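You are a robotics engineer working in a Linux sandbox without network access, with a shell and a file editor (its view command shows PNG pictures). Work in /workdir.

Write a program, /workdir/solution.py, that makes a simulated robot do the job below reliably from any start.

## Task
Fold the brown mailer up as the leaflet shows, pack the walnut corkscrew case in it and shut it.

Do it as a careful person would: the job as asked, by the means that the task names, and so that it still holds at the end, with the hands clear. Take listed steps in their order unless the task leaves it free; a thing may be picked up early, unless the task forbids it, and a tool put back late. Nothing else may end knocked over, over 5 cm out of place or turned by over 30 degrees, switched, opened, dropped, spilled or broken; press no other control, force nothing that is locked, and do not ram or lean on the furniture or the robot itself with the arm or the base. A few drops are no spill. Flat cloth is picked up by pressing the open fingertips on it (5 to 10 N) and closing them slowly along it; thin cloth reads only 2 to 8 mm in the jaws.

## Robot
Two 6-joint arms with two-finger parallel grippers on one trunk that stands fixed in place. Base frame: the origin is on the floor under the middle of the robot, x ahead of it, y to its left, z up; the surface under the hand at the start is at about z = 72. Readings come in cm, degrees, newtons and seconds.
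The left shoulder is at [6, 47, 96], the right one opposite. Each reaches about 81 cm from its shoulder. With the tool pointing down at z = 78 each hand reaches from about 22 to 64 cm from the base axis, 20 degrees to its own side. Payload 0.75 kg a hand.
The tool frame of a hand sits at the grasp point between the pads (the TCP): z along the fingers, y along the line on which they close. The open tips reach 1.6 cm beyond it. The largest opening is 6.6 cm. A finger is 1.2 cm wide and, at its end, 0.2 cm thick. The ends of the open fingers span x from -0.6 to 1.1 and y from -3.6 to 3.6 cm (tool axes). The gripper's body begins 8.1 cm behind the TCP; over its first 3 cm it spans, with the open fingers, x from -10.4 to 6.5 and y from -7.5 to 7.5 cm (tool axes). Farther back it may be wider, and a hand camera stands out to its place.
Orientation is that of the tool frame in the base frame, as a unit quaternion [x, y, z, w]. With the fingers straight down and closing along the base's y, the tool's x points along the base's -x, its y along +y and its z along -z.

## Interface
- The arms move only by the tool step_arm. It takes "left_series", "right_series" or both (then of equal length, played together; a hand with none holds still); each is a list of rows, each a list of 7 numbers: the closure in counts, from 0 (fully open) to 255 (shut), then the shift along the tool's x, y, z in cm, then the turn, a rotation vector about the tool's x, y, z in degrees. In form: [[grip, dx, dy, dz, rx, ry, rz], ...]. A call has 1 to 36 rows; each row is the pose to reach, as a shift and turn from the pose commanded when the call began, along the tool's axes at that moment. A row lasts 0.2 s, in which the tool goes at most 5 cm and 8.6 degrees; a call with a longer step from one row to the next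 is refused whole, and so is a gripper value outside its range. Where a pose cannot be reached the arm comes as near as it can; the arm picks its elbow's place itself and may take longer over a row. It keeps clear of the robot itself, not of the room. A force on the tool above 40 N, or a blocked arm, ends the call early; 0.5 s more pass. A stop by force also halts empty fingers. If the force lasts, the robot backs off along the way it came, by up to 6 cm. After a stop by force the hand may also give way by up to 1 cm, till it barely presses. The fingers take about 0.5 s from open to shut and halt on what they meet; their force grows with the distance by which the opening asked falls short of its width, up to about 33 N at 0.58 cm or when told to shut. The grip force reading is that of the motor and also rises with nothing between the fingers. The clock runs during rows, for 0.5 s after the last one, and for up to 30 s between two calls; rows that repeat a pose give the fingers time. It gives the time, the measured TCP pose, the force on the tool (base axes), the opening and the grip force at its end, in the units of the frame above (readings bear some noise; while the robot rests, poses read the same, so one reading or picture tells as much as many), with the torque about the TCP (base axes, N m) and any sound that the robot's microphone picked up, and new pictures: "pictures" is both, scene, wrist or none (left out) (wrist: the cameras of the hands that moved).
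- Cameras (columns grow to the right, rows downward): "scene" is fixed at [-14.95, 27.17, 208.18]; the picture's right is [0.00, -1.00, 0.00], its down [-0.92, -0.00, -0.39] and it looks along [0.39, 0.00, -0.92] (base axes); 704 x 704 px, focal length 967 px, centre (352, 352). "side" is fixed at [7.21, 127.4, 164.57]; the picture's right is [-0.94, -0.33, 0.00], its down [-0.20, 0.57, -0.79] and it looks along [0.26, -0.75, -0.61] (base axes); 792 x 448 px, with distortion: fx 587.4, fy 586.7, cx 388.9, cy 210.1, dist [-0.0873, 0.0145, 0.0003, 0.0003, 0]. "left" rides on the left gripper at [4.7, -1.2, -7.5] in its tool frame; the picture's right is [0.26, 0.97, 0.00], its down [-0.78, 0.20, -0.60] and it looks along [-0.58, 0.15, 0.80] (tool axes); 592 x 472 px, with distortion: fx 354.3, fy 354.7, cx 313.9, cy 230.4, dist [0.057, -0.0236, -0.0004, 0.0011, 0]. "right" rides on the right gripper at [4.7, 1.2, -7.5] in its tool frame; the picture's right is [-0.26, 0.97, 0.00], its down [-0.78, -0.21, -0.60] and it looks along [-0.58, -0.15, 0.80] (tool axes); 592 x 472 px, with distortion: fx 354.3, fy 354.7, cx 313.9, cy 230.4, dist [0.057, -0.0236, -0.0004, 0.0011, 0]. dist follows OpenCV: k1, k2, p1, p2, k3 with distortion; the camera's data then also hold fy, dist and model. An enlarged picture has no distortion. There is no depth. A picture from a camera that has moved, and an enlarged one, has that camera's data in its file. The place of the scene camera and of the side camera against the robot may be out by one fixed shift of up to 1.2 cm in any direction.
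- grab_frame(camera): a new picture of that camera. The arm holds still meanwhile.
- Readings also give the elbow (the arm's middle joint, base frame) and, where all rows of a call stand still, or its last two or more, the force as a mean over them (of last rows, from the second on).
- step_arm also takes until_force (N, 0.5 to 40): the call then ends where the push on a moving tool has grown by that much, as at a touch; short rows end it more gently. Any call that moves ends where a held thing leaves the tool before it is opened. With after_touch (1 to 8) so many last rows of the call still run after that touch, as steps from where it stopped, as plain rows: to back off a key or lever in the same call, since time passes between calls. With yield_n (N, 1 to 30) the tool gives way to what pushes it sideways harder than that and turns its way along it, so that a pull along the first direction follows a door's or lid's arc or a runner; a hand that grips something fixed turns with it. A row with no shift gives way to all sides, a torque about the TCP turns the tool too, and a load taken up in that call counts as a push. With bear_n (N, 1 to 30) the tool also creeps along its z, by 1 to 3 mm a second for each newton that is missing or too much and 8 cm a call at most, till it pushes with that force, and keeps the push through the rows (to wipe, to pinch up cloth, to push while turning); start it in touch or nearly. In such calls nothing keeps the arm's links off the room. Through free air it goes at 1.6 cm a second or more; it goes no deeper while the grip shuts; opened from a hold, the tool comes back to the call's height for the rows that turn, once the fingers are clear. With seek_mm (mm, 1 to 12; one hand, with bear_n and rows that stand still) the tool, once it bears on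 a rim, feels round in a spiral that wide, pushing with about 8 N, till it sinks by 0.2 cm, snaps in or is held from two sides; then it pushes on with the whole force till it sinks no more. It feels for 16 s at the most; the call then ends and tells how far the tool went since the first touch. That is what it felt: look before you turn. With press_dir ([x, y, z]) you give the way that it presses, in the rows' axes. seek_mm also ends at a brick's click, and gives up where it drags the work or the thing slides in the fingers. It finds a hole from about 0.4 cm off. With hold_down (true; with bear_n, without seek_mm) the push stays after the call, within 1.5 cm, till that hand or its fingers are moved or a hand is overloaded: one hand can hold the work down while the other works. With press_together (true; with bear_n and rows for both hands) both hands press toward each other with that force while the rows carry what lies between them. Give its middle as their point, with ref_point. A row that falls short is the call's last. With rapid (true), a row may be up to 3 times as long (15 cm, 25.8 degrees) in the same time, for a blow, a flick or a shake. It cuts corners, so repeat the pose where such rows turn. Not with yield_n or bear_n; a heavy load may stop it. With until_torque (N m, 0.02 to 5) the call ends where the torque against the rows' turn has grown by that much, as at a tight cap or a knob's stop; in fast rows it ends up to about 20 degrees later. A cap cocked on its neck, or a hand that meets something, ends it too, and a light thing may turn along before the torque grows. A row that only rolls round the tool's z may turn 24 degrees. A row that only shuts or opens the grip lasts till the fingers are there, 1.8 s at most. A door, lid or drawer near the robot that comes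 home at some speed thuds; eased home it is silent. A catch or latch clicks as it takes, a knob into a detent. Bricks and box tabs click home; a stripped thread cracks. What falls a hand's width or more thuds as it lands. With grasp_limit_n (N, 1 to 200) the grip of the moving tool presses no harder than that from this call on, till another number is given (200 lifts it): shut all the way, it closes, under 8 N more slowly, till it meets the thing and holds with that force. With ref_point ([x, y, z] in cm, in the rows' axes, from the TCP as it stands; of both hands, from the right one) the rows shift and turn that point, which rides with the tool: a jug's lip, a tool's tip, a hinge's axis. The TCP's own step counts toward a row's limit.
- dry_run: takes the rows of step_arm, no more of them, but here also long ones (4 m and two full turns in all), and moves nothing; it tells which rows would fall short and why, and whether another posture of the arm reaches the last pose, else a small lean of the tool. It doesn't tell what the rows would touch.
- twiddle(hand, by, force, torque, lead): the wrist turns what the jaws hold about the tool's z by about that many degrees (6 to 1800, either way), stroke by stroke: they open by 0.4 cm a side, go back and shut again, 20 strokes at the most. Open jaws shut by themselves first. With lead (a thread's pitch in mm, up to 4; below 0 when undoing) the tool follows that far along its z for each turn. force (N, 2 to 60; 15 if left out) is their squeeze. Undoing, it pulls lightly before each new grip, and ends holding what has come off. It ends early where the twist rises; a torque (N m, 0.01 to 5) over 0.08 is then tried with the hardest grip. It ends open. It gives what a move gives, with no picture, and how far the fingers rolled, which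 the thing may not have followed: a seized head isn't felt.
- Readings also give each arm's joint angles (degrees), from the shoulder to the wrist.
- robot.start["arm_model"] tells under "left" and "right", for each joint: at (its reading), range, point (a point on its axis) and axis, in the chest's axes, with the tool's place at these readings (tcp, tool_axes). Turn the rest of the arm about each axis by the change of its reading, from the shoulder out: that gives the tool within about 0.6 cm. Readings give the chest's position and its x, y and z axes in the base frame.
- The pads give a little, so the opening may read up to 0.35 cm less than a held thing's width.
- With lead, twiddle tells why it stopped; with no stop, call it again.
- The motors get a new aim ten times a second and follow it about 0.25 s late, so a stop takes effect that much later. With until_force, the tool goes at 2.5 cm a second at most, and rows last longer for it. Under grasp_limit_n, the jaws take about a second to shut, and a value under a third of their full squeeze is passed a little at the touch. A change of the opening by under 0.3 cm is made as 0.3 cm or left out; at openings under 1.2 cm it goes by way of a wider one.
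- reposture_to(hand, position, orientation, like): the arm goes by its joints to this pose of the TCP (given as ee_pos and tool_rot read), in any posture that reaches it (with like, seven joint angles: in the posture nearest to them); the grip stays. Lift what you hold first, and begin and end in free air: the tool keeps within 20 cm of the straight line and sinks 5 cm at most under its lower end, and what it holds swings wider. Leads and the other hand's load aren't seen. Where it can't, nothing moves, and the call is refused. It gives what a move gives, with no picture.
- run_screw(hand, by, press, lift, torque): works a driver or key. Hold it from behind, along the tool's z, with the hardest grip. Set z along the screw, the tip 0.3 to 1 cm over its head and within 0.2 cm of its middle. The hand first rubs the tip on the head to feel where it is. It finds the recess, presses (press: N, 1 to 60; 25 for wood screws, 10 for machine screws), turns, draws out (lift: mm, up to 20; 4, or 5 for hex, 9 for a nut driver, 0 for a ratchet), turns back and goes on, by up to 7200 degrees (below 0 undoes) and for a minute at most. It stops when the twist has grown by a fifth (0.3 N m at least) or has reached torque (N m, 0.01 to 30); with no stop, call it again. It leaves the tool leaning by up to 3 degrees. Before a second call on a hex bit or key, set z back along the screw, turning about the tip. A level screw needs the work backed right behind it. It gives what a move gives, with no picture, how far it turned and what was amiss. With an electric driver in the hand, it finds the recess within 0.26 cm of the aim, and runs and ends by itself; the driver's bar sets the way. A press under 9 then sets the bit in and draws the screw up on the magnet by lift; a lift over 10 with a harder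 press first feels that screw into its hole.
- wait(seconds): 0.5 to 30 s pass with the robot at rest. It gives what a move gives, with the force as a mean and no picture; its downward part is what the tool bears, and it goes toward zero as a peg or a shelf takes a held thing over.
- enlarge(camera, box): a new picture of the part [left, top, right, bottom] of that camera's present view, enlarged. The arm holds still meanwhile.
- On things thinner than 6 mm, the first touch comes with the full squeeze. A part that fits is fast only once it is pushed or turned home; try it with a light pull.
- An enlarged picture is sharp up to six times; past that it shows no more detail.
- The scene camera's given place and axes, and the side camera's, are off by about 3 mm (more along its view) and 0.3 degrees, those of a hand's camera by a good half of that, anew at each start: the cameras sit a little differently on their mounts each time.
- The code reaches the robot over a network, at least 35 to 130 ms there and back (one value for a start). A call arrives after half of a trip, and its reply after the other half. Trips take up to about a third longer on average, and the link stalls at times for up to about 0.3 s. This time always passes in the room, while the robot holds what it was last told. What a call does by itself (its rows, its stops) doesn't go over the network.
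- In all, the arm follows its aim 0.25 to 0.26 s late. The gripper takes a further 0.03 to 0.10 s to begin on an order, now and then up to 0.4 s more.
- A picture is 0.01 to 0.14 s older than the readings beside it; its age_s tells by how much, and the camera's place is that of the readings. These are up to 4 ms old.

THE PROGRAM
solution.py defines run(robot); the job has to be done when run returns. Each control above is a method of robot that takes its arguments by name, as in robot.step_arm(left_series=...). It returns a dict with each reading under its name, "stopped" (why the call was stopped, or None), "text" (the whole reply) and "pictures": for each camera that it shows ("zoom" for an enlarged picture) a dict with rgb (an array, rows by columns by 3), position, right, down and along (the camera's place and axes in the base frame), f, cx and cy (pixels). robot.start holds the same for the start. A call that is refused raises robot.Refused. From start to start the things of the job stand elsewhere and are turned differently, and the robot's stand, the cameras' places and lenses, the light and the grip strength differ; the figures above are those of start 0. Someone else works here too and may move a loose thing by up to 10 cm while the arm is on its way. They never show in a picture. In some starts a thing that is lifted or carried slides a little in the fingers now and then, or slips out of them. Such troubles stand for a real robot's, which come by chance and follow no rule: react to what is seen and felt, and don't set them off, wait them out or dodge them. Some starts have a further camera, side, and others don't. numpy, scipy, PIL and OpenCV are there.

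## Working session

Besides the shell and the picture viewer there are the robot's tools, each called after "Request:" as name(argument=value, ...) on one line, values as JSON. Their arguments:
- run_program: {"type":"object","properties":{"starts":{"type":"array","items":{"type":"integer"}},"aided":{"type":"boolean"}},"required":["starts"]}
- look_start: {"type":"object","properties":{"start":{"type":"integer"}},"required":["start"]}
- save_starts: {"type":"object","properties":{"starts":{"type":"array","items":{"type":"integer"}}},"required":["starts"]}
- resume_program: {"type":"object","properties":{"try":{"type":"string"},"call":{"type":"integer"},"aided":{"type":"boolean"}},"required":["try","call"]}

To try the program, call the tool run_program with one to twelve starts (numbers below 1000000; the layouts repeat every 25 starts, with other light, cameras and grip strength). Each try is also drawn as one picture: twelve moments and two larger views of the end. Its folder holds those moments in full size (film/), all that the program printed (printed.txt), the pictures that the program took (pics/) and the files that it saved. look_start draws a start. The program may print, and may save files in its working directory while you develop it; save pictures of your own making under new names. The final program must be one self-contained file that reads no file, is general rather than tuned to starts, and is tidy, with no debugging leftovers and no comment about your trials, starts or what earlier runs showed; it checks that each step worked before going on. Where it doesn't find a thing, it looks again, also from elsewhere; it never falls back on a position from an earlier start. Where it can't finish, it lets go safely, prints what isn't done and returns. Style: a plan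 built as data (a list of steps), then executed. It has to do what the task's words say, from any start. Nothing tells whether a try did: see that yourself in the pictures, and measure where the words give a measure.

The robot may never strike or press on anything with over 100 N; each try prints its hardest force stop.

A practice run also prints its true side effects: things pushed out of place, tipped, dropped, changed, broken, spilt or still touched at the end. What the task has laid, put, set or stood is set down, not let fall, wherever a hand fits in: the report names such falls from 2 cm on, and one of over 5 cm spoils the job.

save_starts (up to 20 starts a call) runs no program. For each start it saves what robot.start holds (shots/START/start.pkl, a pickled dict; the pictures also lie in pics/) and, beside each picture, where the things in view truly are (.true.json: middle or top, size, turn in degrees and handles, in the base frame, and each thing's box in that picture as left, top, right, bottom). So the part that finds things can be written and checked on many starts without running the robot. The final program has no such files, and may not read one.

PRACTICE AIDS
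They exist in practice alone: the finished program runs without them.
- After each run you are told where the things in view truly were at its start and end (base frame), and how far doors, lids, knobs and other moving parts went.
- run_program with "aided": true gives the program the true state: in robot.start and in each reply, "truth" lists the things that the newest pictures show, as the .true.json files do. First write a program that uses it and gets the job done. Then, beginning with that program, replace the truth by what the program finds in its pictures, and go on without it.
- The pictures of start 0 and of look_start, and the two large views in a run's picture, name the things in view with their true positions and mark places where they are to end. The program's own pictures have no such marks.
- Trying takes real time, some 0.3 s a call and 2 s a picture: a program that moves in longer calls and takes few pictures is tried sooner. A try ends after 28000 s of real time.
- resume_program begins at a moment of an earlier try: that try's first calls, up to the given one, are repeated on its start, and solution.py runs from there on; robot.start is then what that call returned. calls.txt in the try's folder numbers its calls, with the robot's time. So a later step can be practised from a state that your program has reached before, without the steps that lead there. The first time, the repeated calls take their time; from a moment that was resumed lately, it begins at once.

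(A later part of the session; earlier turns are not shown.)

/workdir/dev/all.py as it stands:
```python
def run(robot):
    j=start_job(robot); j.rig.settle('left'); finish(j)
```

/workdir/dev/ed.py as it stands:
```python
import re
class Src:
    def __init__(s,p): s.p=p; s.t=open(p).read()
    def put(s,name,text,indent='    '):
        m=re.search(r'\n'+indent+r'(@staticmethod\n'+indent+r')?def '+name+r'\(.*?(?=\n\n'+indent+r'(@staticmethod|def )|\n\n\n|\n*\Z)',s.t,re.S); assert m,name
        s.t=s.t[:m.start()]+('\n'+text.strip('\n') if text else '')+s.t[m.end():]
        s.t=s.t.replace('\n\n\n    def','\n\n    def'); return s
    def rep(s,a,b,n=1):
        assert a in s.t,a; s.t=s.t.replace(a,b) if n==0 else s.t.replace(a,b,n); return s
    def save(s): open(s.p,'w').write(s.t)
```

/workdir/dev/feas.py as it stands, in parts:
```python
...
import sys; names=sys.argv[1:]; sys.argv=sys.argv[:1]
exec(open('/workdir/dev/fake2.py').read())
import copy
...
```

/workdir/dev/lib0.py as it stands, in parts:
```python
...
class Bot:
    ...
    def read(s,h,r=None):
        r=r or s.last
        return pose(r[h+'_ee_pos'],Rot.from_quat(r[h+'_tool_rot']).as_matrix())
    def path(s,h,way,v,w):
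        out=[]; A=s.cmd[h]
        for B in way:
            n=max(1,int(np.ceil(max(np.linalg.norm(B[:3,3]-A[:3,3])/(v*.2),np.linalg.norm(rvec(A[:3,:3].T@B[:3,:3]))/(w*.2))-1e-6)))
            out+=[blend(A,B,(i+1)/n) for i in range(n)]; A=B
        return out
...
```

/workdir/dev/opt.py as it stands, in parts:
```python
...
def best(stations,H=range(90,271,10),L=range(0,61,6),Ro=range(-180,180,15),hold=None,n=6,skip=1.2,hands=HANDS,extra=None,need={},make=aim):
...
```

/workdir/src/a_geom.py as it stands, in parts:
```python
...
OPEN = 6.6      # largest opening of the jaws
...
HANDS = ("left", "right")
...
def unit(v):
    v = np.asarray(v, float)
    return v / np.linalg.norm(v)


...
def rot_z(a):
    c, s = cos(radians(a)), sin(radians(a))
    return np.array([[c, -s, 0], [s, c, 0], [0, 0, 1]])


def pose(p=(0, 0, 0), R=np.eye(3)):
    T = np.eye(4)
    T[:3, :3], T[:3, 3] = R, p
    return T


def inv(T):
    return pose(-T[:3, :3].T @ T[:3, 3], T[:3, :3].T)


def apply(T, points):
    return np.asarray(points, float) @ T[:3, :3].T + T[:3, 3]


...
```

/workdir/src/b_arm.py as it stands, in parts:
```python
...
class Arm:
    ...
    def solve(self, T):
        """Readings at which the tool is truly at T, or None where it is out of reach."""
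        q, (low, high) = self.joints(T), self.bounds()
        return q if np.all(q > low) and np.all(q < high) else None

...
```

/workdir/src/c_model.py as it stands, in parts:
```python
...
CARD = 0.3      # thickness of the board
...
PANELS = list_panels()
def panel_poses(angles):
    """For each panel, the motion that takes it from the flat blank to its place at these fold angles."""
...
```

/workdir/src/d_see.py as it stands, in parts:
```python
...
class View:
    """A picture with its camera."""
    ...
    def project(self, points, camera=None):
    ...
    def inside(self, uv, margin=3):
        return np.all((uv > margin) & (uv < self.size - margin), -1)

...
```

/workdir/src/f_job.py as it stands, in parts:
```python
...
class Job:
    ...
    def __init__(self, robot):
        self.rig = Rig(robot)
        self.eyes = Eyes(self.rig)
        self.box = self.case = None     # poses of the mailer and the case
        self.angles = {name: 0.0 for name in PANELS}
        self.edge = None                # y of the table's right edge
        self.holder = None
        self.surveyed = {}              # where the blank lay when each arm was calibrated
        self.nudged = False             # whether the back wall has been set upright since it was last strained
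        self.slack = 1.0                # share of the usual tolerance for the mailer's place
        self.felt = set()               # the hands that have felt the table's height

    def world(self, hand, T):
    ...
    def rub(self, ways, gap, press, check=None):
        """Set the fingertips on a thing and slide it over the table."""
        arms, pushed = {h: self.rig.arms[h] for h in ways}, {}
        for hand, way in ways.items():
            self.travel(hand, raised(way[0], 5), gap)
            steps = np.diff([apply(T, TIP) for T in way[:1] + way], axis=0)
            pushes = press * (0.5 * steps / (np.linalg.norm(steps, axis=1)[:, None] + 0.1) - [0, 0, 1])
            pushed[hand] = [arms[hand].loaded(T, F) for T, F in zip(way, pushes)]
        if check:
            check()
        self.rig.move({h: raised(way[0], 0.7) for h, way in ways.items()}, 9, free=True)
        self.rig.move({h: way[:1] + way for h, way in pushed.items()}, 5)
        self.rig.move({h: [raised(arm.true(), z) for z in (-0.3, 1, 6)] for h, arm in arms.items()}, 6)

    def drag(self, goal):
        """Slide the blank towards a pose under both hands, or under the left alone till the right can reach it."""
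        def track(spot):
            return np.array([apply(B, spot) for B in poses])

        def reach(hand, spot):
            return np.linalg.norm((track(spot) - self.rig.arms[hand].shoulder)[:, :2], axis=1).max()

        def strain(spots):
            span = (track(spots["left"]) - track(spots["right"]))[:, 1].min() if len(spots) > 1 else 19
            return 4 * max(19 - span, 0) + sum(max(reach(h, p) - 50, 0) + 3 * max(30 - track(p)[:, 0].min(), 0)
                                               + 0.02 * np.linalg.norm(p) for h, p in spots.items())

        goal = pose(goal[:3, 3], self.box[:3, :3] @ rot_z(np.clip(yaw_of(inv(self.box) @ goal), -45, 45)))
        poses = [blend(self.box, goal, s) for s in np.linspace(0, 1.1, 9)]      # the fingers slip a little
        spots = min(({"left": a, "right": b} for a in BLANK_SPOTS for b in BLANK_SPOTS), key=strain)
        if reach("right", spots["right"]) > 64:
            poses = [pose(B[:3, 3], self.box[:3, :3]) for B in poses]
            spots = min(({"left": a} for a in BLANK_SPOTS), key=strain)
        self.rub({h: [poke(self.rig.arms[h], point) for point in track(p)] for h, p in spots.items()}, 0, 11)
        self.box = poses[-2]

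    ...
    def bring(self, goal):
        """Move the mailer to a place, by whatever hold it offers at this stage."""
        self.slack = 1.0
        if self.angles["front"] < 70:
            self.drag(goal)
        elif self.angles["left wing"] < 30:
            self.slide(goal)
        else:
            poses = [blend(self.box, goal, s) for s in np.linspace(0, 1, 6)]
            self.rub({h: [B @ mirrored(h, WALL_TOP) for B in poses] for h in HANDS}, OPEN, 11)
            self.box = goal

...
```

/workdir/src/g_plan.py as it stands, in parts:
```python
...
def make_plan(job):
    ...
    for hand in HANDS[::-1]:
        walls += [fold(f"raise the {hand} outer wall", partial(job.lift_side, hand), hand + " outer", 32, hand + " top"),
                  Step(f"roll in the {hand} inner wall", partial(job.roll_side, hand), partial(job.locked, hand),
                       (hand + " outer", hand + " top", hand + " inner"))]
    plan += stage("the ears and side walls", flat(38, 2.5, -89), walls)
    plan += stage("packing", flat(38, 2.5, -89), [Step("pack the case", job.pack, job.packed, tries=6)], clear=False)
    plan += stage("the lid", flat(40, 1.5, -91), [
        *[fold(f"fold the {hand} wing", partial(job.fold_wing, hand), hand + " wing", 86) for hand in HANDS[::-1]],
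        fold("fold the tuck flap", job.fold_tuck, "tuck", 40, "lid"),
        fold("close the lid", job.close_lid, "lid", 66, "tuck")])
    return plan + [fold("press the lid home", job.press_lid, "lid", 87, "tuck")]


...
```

```bash
cd /workdir && python3 - <<'EOF'
import sys; sys.path.insert(0,'/workdir/dev')
from ed import Src
s=Src('/workdir/src/f_job.py')
s.rep('''            pushes = press * (0.5 * steps / (np.linalg.norm(steps, axis=1)[:, None] + 0.1) - [0, 0, 1])
''','''            steps /= np.linalg.norm(steps, axis=1)[:, None] + 0.1
            outward = max(steps[-1] @ unit((way[0][:3, 3] - arms[hand].shoulder) * [1, 1, 0]), 0)
            pushes = press * (1 - 0.45 * outward) * (0.5 * steps - [0, 0, 1])      # going outward, the joints' friction adds to it
''')
s.rep("def drag(self, goal):","def drag(self, goal, press):").rep("for h, p in spots.items()}, 0, 11)","for h, p in spots.items()}, 0, press)")
s.rep('''        self.slack = 1.0
        if self.angles["front"] < 70:
            self.drag(goal)''','''        press, self.slack = 11 * self.slack, 1.0
        if self.angles["front"] < 70:
            self.drag(goal, press)''')
s.rep("for h in HANDS}, OPEN, 11)","for h in HANDS}, OPEN, press)")
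s.save()
EOF
cat > dev/vdata.py <<'EOF'
import pickle,glob,os,sys,time,cv2,numpy as np
src=''.join(open(f).read() for f in sorted(glob.glob('/workdir/src/[a-y]_*.py')))
exec(compile(src,'sol','exec'))
np.set_printoptions(precision=2,suppress=True,linewidth=200)
def unpack(p): return {**p,'rgb':cv2.imdecode(p['png'],-1)}
def load(f):
    d=pickle.load(open(f,'rb')); d['file']=f.split('runs/')[1][:-4]
    for k in ('full','zoom'):
        v=View(unpack(d[k])); v.pose=d['camera']; d[k]=v
    d['true']=d['D']@d['box'] if d['box'] is not None else None
    return d
def files(pat='0[67]*'): return [f for f in sorted(glob.glob(f'/workdir/runs/{pat}/look*.pkl')) if not f.split('runs/')[1].startswith(('060','062','063','064','065','066','067','069','070','071','072','073'))]
def gam(im): return (255*(im/255.)**0.75).astype(np.uint8)
def mont(ims,cols,W,name='a'):
    ims=[cv2.resize(i,(W,W),interpolation=cv2.INTER_AREA) for i in ims]
    while len(ims)%cols: ims.append(0*ims[0])
    cv2.imwrite(f'/workdir/v/{name}.png',np.vstack([np.hstack(ims[i:i+cols]) for i in range(0,len(ims),cols)])[:,:,::-1])
EOF
python3 - <<'EOF'
exec(open('/workdir/dev/vdata.py').read())
F=files(); print(len(F))
from collections import Counter
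cams={}
for f in F:
    r=f.split('/')[3]
    if r not in cams:
        d=load(f); v=d['full']; p=v.pose[:3,3]; dist=np.linalg.norm(p-[38,3,72])
        cams[r]=1; print(r,p.round(),int(v.f[0]),'px/cm %.1f'%(v.f[0]/dist),'elev %.0f'%np.degrees(np.arcsin((p[2]-72)/dist)),'az %.0f'%np.degrees(np.arctan2(p[1]-3,p[0]-38)),d['zoom'].size)
ims=[]
for f in files('074_start8')[6:]:
    d=load(f); ims.append(gam(d['zoom'].rgb)); cv2.putText(ims[-1],d['step'][:30],(4,24),0,.9,(255,255,0),2)
print(len(ims)); mont(ims[:20],5,300)
EOF
```

```text
676
061_start1 [ 58.  27. 178.] 691 px/cm 6.3 elev 74 az 50 [704 704]
061_start10 [-13.  10. 202.] 870 px/cm 6.2 elev 68 az 172 [704 704]
061_start13 [ 12.  36. 176.] 640 px/cm 5.7 elev 68 az 128 [704 704]
061_start17 [ 49.  -2. 205.] 914 px/cm 6.9 elev 85 az -24 [704 704]
061_start22 [ 32.  -9. 174.] 686 px/cm 6.7 elev 82 az -116 [704 704]
061_start3 [  3.   1. 207.] 967 px/cm 6.9 elev 75 az -177 [704 704]
061_start6 [ 19.  10. 173.] 778 px/cm 7.5 elev 79 az 160 [704 704]
061_start9 [ 15.  28. 179.] 588 px/cm 5.3 elev 72 az 133 [704 704]
068_start10 [-13.  10. 202.] 870 px/cm 6.2 elev 68 az 172 [704 704]
068_start13 [ 12.  36. 176.] 640 px/cm 5.7 elev 68 az 128 [704 704]
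068_start19 [ 19.  16. 179.] 520 px/cm 4.7 elev 78 az 146 [704 704]
068_start23 [ 52. -14. 200.] 840 px/cm 6.5 elev 80 az -50 [704 704]
068_start3 [  3.   1. 207.] 967 px/cm 6.9 elev 75 az -177 [704 704]
068_start4 [ -5.   3. 174.] 700 px/cm 6.3 elev 67 az 180 [704 704]
068_start7 [  2.   8. 176.] 765 px/cm 6.9 elev 71 az 173 [704 704]
068_start9 [ 15.  28. 179.] 588 px/cm 5.3 elev 72 az 133 [704 704]
074_start11 [  5.  32. 174.] 680 px/cm 6.1 elev 67 az 138 [704 704]
074_start12 [ 12.   9. 175.] 763 px/cm 7.2 elev 75 az 167 [704 704]
074_start14 [ 11.  -7. 180.] 673 px/cm 6.0 elev 75 az -159 [704 704]
074_start16 [-15.  29. 203.] 908 px/cm 6.3 elev 66 az 154 [704 704]
074_start20 [ -5.   6. 210.] 967 px/cm 6.7 elev 73 az 177 [704 704]
074_start21 [  3. -19. 204.] 967 px/cm 7.0 elev 73 az -148 [704 704]
074_start5 [ 42.   9. 180.] 598 px/cm 5.5 elev 86 az 57 [704 704]
074_start8 [-13.  21. 204.] 874 px/cm 6.2 elev 68 az 161 [704 704]
24
```

View /workdir/v/a.png

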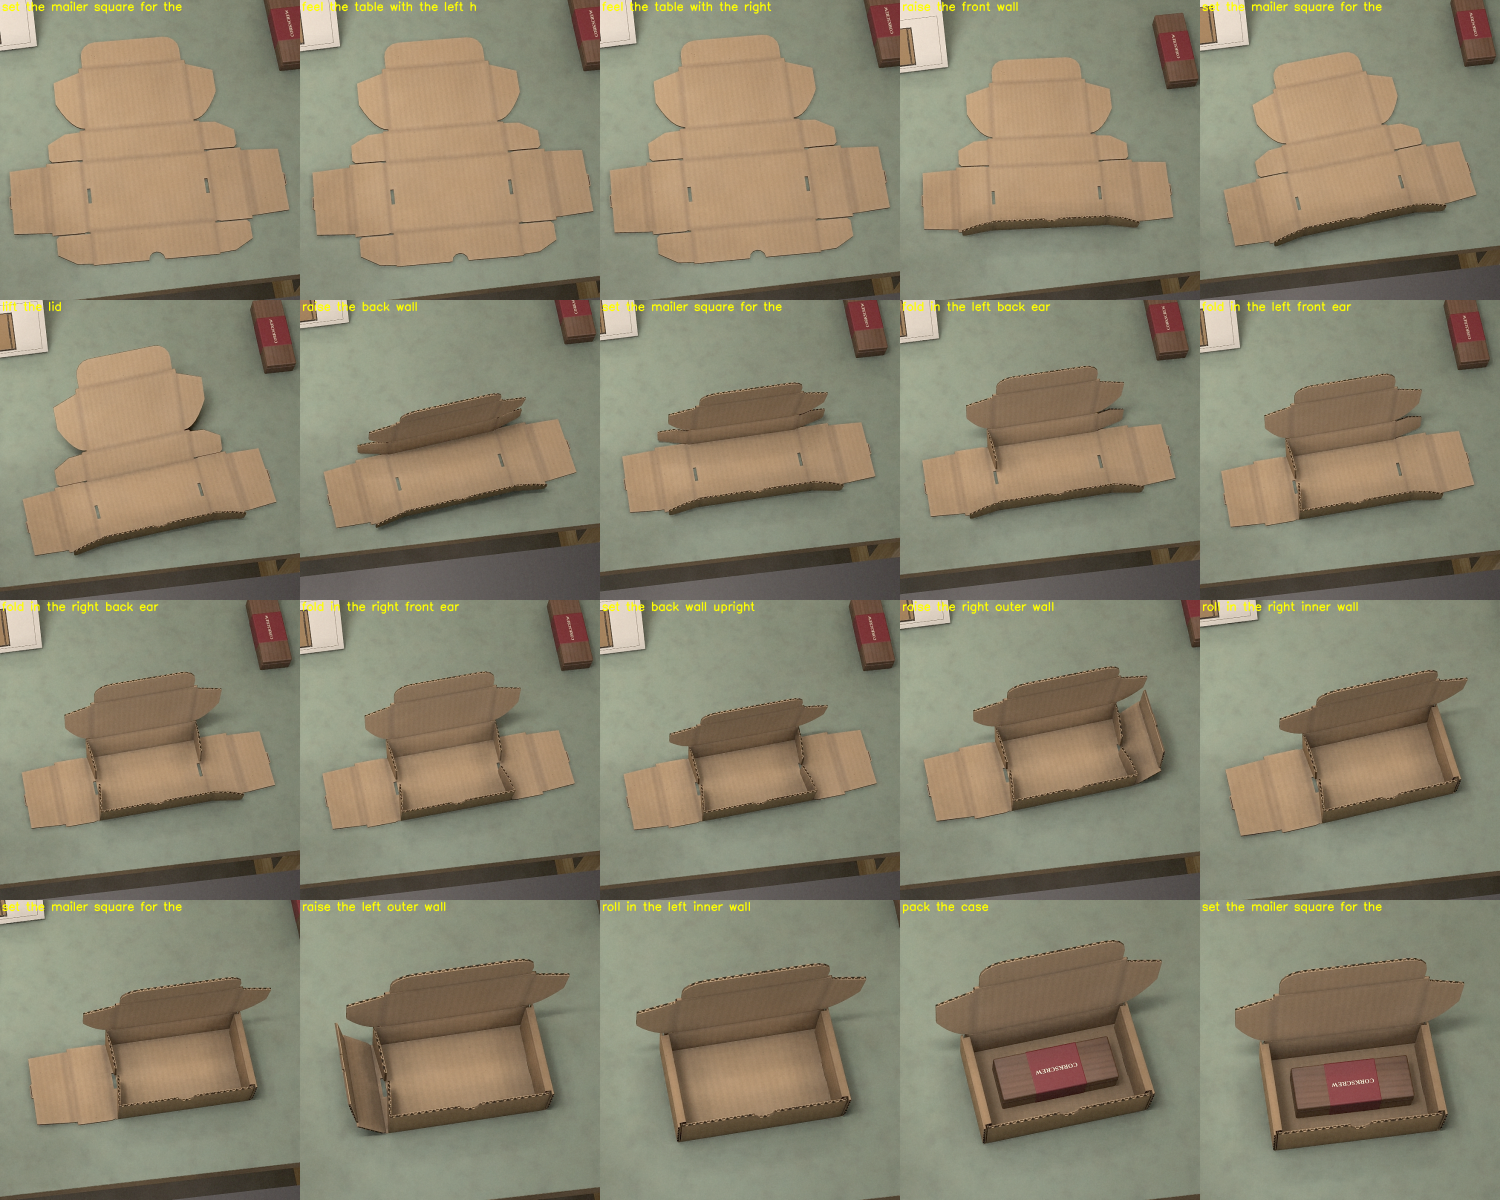

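```bash
cd /workdir && python3 - <<'EOF'
exec(open('/workdir/dev/vdata.py').read())
ims=[]
for r,steps in (('061_start1',['fold in the left front ear','roll in the right']),('061_start17',['fold in the right front ear','fold the tuck']),('068_start19',['raise the left outer','close the lid'])):
    D=[pickle.load(open(f,'rb'))['step'] for f in files(r)]
    for s in steps:
        k=[i for i,x in enumerate(D) if x.startswith(s)]
        if not k: print(r,s,D[-1]); k=[len(D)-1]
        d=load(files(r)[k[0]]); ims.append(gam(d['zoom'].rgb)); cv2.putText(ims[-1],r+d['step'][:30],(4,24),0,.8,(255,255,0),2)
mont(ims,3,520)
EOF
```

```text
061_start17 fold the tuck set the mailer square for the ears and side walls
```

View /workdir/v/a.png

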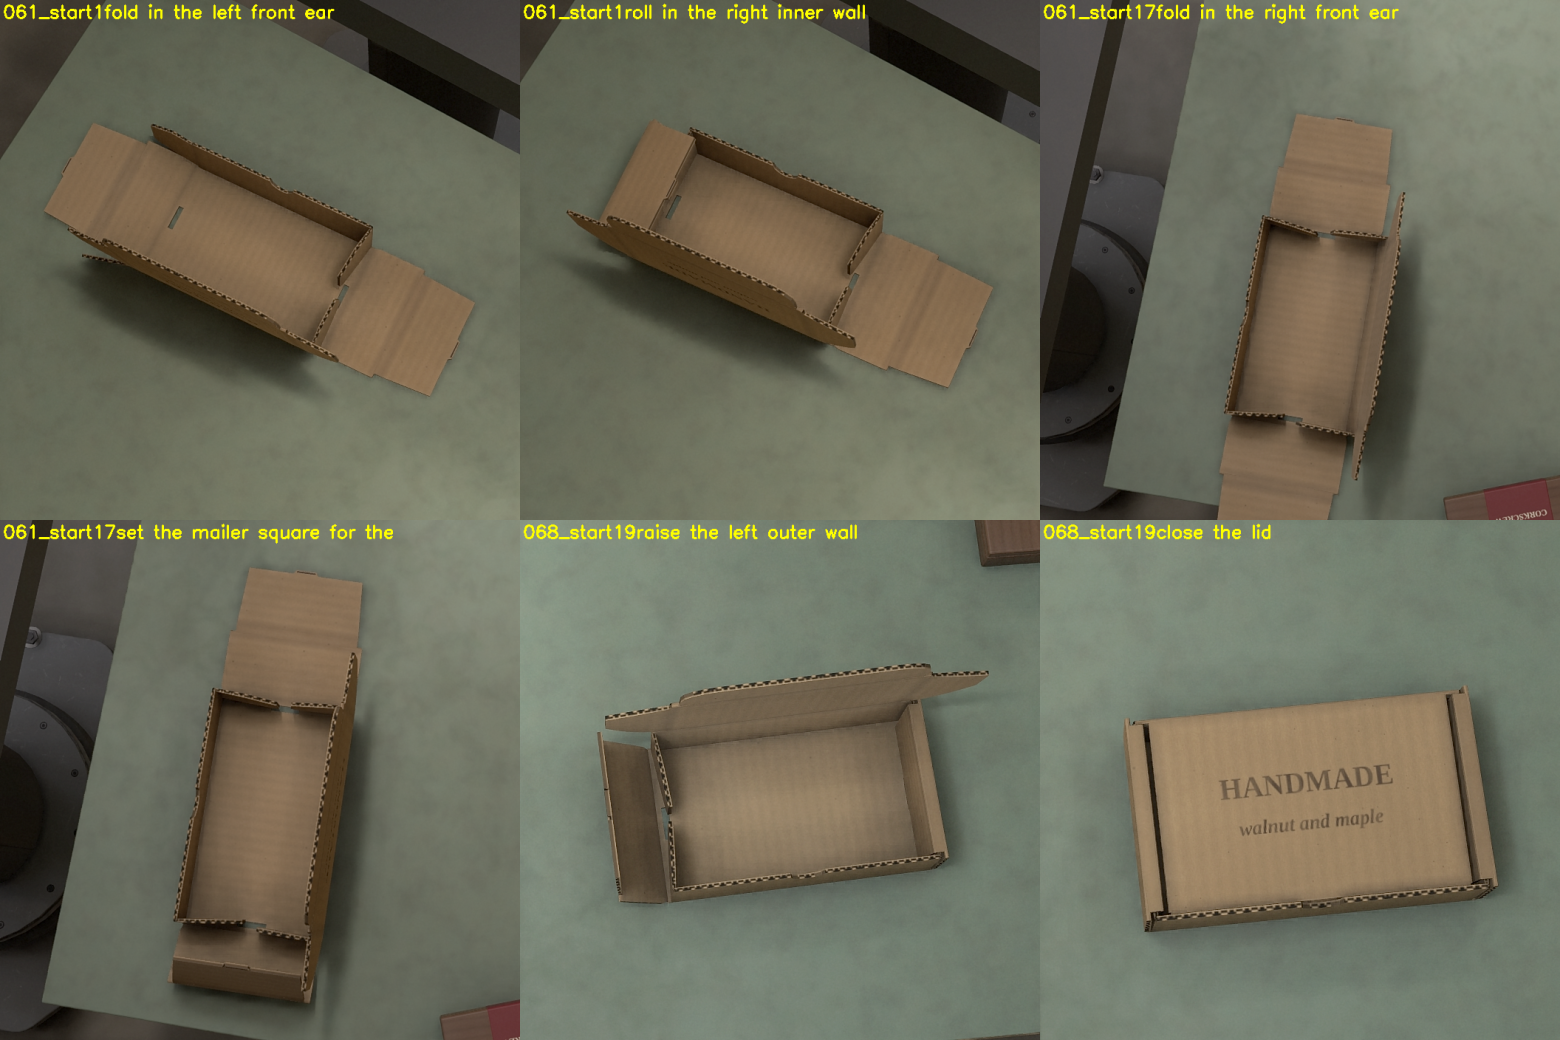

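```bash
cd /workdir && cat > src/d_track.py <<'EOF'
# ---------------------------------------------------------------- following the mailer as it is folded

NAMES = list(PANELS)
FOLD_RANGE = {"front": (0, 110), "back": (0, 110), "lid": (-12, 92), "tuck": (-10, 130), "ear": (-40, 130),
              "outer": (0, 92), "top": (0, 104), "inner": (0, 120), "wing": (-10, 130)}


def lineage(name):
    return [name] + lineage(PANELS[name][0]) if name else []


def list_rims(step=0.55):
    """Points along both edges of each panel's rim: panel, crease that it lies on or 0, place, direction and outward."""
    hinges = [(k, NAMES.index(parent), np.array(point), np.array(axis), np.dot(outline, axis))
              for k, (parent, point, axis, outline) in enumerate(PANELS.values()) if parent]
    rims = []
    for k, panel in enumerate(PANELS.values()):
        corners = np.array(panel[3], float)
        turn = np.sign(cv2.contourArea(np.float32(corners), True))
        for a, b in zip(corners, np.roll(corners, -1, 0)):
            n = round(np.linalg.norm(b - a) / step)
            for s in np.arange(0.5, n) / max(n, 1):
                p, t = a + s * (b - a), unit(b - a)
                crease = [child for child, parent, point, axis, span in hinges if k in (child, parent)
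                          and abs((p - point) @ (axis[1], -axis[0])) < 0.15 and span.min() < p @ axis < span.max()]
                rims += [(k, sum(crease[:1]), *p, z, *t, 0, turn * t[1], -turn * t[0], np.sign(z - 0.1)) for z in (0, CARD)]
    rims = np.array(rims)
    return rims[:, 0].astype(int), rims[:, 1].astype(int), rims[:, 2:5], rims[:, 5:8], rims[:, 8:]


def panel_chart():
    """For each panel, a chart of the flat blank in millimetres that is set where the panel lies."""
    chart = np.zeros((len(PANELS), 400, 400), np.uint8)
    for layer, panel in zip(chart, PANELS.values()):
        cv2.fillPoly(layer, [np.int32(np.round(10 * (np.array(panel[3]) + (20, 12))))], 1)
        cv2.erode(layer, np.ones((3, 3), np.uint8), layer)
    return chart.astype(bool)


RIM_PANEL, RIM_CREASE, *RIM_LINES = list_rims()
CHART = panel_chart()
CARRIES = np.array([[crease in lineage(name) for crease in NAMES[1:]] for name in NAMES])
HINGES = np.array([[(*point, CARD / 2), (*axis, 0)] for _, point, axis, _ in PANELS.values()])
FACES = [np.array([[(x, y, z) for x, y in panel[3]] for z in (0, CARD)]) for panel in PANELS.values()]


def placed_panels(box, angles):
    poses = panel_poses(angles)
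    return box @ np.array([poses[name] for name in NAMES])


def unhidden(poses, eye, points):
    """Which points no panel hides from the eye."""
    back = np.linalg.inv(poses)
    eyes = (back[:, :3, :3] @ eye + back[:, :3, 3])[:, :, None]
    local = back[:, :3, :3] @ points.T + back[:, :3, 3:]
    clear = np.ones(len(points), bool)
    for z in (0, CARD):
        share = (z - local[:, 2]) / (eyes[:, 2] - local[:, 2] + 1e-9)
        panel, k = np.nonzero((share > 5e-4) & (share < 0.4))
        hit = local[panel, :2, k] + share[panel, k, None] * (eyes[panel, :2, 0] - local[panel, :2, k])
        column, row = np.clip(10 * (hit + (20, 12)) + 0.5, 0, 399).astype(int).T
        clear[k[CHART[panel, row, column]]] = False
    return clear


class Evidence:
    """What a picture tells of brown things on the table: where they lie and where edges run."""

    def __init__(self, view, table, near):
        self.view, self.scale = view, view.f[0] / np.linalg.norm(near - view.pose[:3, 3])     # pixels a centimetre
        self.brown = np.clip((view.warm - table - 0.19) / 0.1, -1, 1).astype(np.float32)
        self.small = cv2.resize(self.brown, None, fx=0.5, fy=0.5, interpolation=cv2.INTER_AREA)
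        layers = np.log(view.light + 8), cv2.GaussianBlur(self.brown, (0, 0), 1)
        self.slopes = np.dstack([cv2.Sobel(a, cv2.CV_32F, dx, 1 - dx, scale=1 / 8) for a in layers for dx in (1, 0)])

    def lines(self, points, along, outward):
        """Pixels of points on edges, the edges' outward normals in the picture and their foreshortening."""
        uv, ahead, beside = self.view.project(np.stack([points, points + 0.01 * along, points + 0.01 * outward]))
        across = (ahead - uv)[:, ::-1] * [1, -1]
        length = np.linalg.norm(across, axis=1) + 1e-9
        across *= (np.where(((beside - uv) * across).sum(1) < 0, -1, 1) / length)[:, None]
        return uv, across, self.view.inside(uv) * length * 100 / self.scale

    def support(self, uv, across, offsets):
        """How much the picture looks like an edge at offsets, in centimetres, from each point."""
        at = np.float32(uv[:, None] + self.scale * offsets[:, None] * across[:, None])
        slopes = cv2.remap(self.slopes, at, None, cv2.INTER_LINEAR).reshape(*at.shape[:2], 2, 2)
        shade, tone = np.einsum("nkcd,nd->cnk", slopes, across)
        return shade ** 2 / (shade ** 2 + 0.03 ** 2) + np.clip(-3 * tone, 0, 1.5)

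    def follow(self, points, along, outward, weight, motions, expected, spread, reach):
        """Change of a model's parameters that lays its edges on those of the picture."""
        uv, across, length = self.lines(points, along, outward)
        moved = self.view.project(points[:, None] + 0.01 * motions) - uv[:, None]
        slope = np.einsum("nkd,nd->nk", moved, across) * 100 / self.scale
        offsets = np.arange(-3 * reach, 3.01 * reach, max(reach / 5, 0.8 / self.scale))
        support, change = self.support(uv, across, offsets) ** 2, np.zeros(len(spread))
        for width in np.linspace(reach, reach / 2.5, 8):
            pull = support * np.exp(-0.5 * ((offsets - (slope @ change)[:, None]) / width) ** 2)
            total = pull.sum(1) + 1e-9
            trust = weight * length * total / (total + 0.15 * 0.2 / np.ptp(offsets[:2])) / (0.25 + width) ** 2
            change = np.linalg.solve((slope.T * trust) @ slope + np.diag(spread ** -2.0),
                                     slope.T @ (trust * (pull @ offsets) / total) + expected / spread ** 2)
        return change

    def cover(self, poses):
        """The mailer's silhouette at half the picture's size."""
        mask = np.zeros(self.small.shape, np.uint8)
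        for T, faces in zip(poses, FACES):
            corners = self.view.project(apply(T, faces)).reshape(-1, 2)
            cv2.fillConvexPoly(mask, cv2.convexHull(np.int32(8 * corners - 4)), 1, shift=4)
        return mask

    def rims(self, poses, angles):
        """The edges in sight: their panels, places, directions, outward directions and weights."""
        R = poses[RIM_PANEL, :3, :3]
        points, along, outward = (np.einsum("nij,nj->ni", R, part) for part in RIM_LINES)
        points = points + poses[RIM_PANEL, :3, 3]
        weight = 0.55 * np.clip(np.abs([90] + [angles[name] for name in NAMES[1:]]) / 30 - 0.5, 0, 1)[RIM_CREASE]
        use = np.flatnonzero(weight)
        use = use[unhidden(poses, self.view.pose[:3, 3], points[use])]
        return RIM_PANEL[use], points[use], along[use], outward[use], weight[use]

    def score(self, box, angles):
        """How well a state of the mailer explains the picture."""
        poses = placed_panels(box, angles)
        _, *lines, weight = self.rims(poses, angles)
        uv, across, length = self.lines(*lines)
        edges = self.support(uv, across, np.array([-0.09, 0, 0.09])).mean(1)
        return (weight * length) @ (edges - 0.3) + 4 * cv2.sumElems(self.small * self.cover(poses))[0] / self.scale ** 2

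    def search(self, box, angles):
        """Rough pose of the mailer within a hand's width of a pose, by its silhouette, and its score."""
        def shifted(turn):
            B = box @ pose(R=rot_z(turn))
            mask = self.cover(placed_panels(B, angles))
            x, y, w, h = cv2.boundingRect(mask)
            shape = np.float32(np.pad(mask[y:y + h, x:x + w], 4))
            shape -= 0.5 * (cv2.dilate(shape, np.ones((9, 9))) - shape)
            match = cv2.matchTemplate(padded[y:y + h + 2 * far + 8, x:x + w + 2 * far + 8], shape, cv2.TM_CCORR)
            _, top, _, where = cv2.minMaxLoc(match)
            uv = self.view.project(B[:3, 3] + np.eye(3, 3, -1))
            shift = np.linalg.solve((uv[1:] - uv[0]).T, 2.0 * (np.array(where) - far))
            return 4 * top / self.scale ** 2 - 0.1 * abs(turn) - np.linalg.norm(shift), pose((*shift, 0)) @ B

        far = int(7 * self.scale)
        padded = np.pad(self.small, far + 4)
        return max(map(shifted, range(-45, 46, 3)), key=lambda found: found[0])

    def refine(self, box, angles, expected, spread, reaches):
        """Fit the mailer's pose and creases to the edges near them."""
        for reach in reaches:
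            poses = placed_panels(box, angles)
            panels, points, *lines = self.rims(poses, angles)
            pivots, axes = np.einsum("kij,kcj->cki", poses[1:, :3, :3], HINGES[1:])
            folding = np.cross(axes, points[:, None] - pivots - poses[1:, :3, 3]) * CARRIES[panels, :, None] * radians(1)
            now = np.array([angles[name] for name in NAMES[1:]])
            change = self.follow(points, *lines, np.hstack([sliding(box, points), folding]),
                                 np.r_[0, 0, 0, [expected[name] for name in NAMES[1:]] - now],
                                 np.r_[1, 1, 3, [spread[name] for name in NAMES[1:]]], reach)
            box = slid(box, change)
            angles = {name: float(np.clip(a, *FOLD_RANGE[name.split()[-1]])) for name, a in zip(NAMES[1:], now + change[3:])}
        return box, angles

    def scan(self, box, angles, crease, expected):
        """The angle of a crease that explains the picture best."""
        def merit(a):
            return self.score(box, {**angles, crease: a}) - 1.5 * min(abs(a - expected) / 25, 1)

        low, high = FOLD_RANGE[crease.split()[-1]]
        return {**angles, crease: max([angles[crease], *np.arange(low, high + 1, 3.0)], key=merit)}


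def sliding(T, points):
    """How points of a thing on the table move with its x, its y and its turn."""
    spin = np.cross((0, 0, radians(1)), points - T[:3, 3])
    return np.stack(np.broadcast_arrays([1.0, 0, 0], [0, 1.0, 0], spin), 1)


def slid(T, change):
    return pose(T[:3, 3] + (*change[:2], 0), rot_z(change[2]) @ T[:3, :3])


EOF
cat >> dev/vdata.py <<'EOF'
def overlay(d,box,angles,col=(0,255,255),im=None):
    v=d['zoom']; im=gam(v.rgb).copy() if im is None else im
    E=Evidence(v,0,box[:3,3]); _,P,T,*_=E.rims(placed_panels(box,angles),angles)
    for a,b in zip(v.project(P-.1*T),v.project(P+.1*T)): cv2.line(im,tuple(np.int32(a*16)),tuple(np.int32(b*16)),col,1,cv2.LINE_AA,4)
    return im
def tang(d): return {n:d['angles'].get(n,0.) for n in NAMES[1:]}
EOF
python3 - <<'EOF'
exec(open('/workdir/dev/vdata.py').read())
print(len(RIM_PANEL))
ims=[]
for r,steps in (('074_start8',['fold in the right front ear','raise the left outer']),('068_start19',['fold the tuck','close the lid'])):
    D=[pickle.load(open(f,'rb'))['step'] for f in files(r)]
    for s in steps:
        k=[i for i,x in enumerate(D) if x.startswith(s)]
        d=load(files(r)[k[0]]); ims.append(overlay(d,d['true'],tang(d)))
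        t=time.time(); E=Evidence(d['zoom'],-.1,d['true'][:3,3]); t1=time.time()
        for i in range(20): E.score(d['true'],tang(d))
        print(t1-t,(time.time()-t1)/20)
mont(ims,2,704)
EOF
```

```text
1830
0.004118204116821289 0.002784693241119385
0.004644870758056641 0.002975654602050781
0.003908395767211914 0.0038128018379211424
0.0039365291595458984 0.0036817193031311035
```

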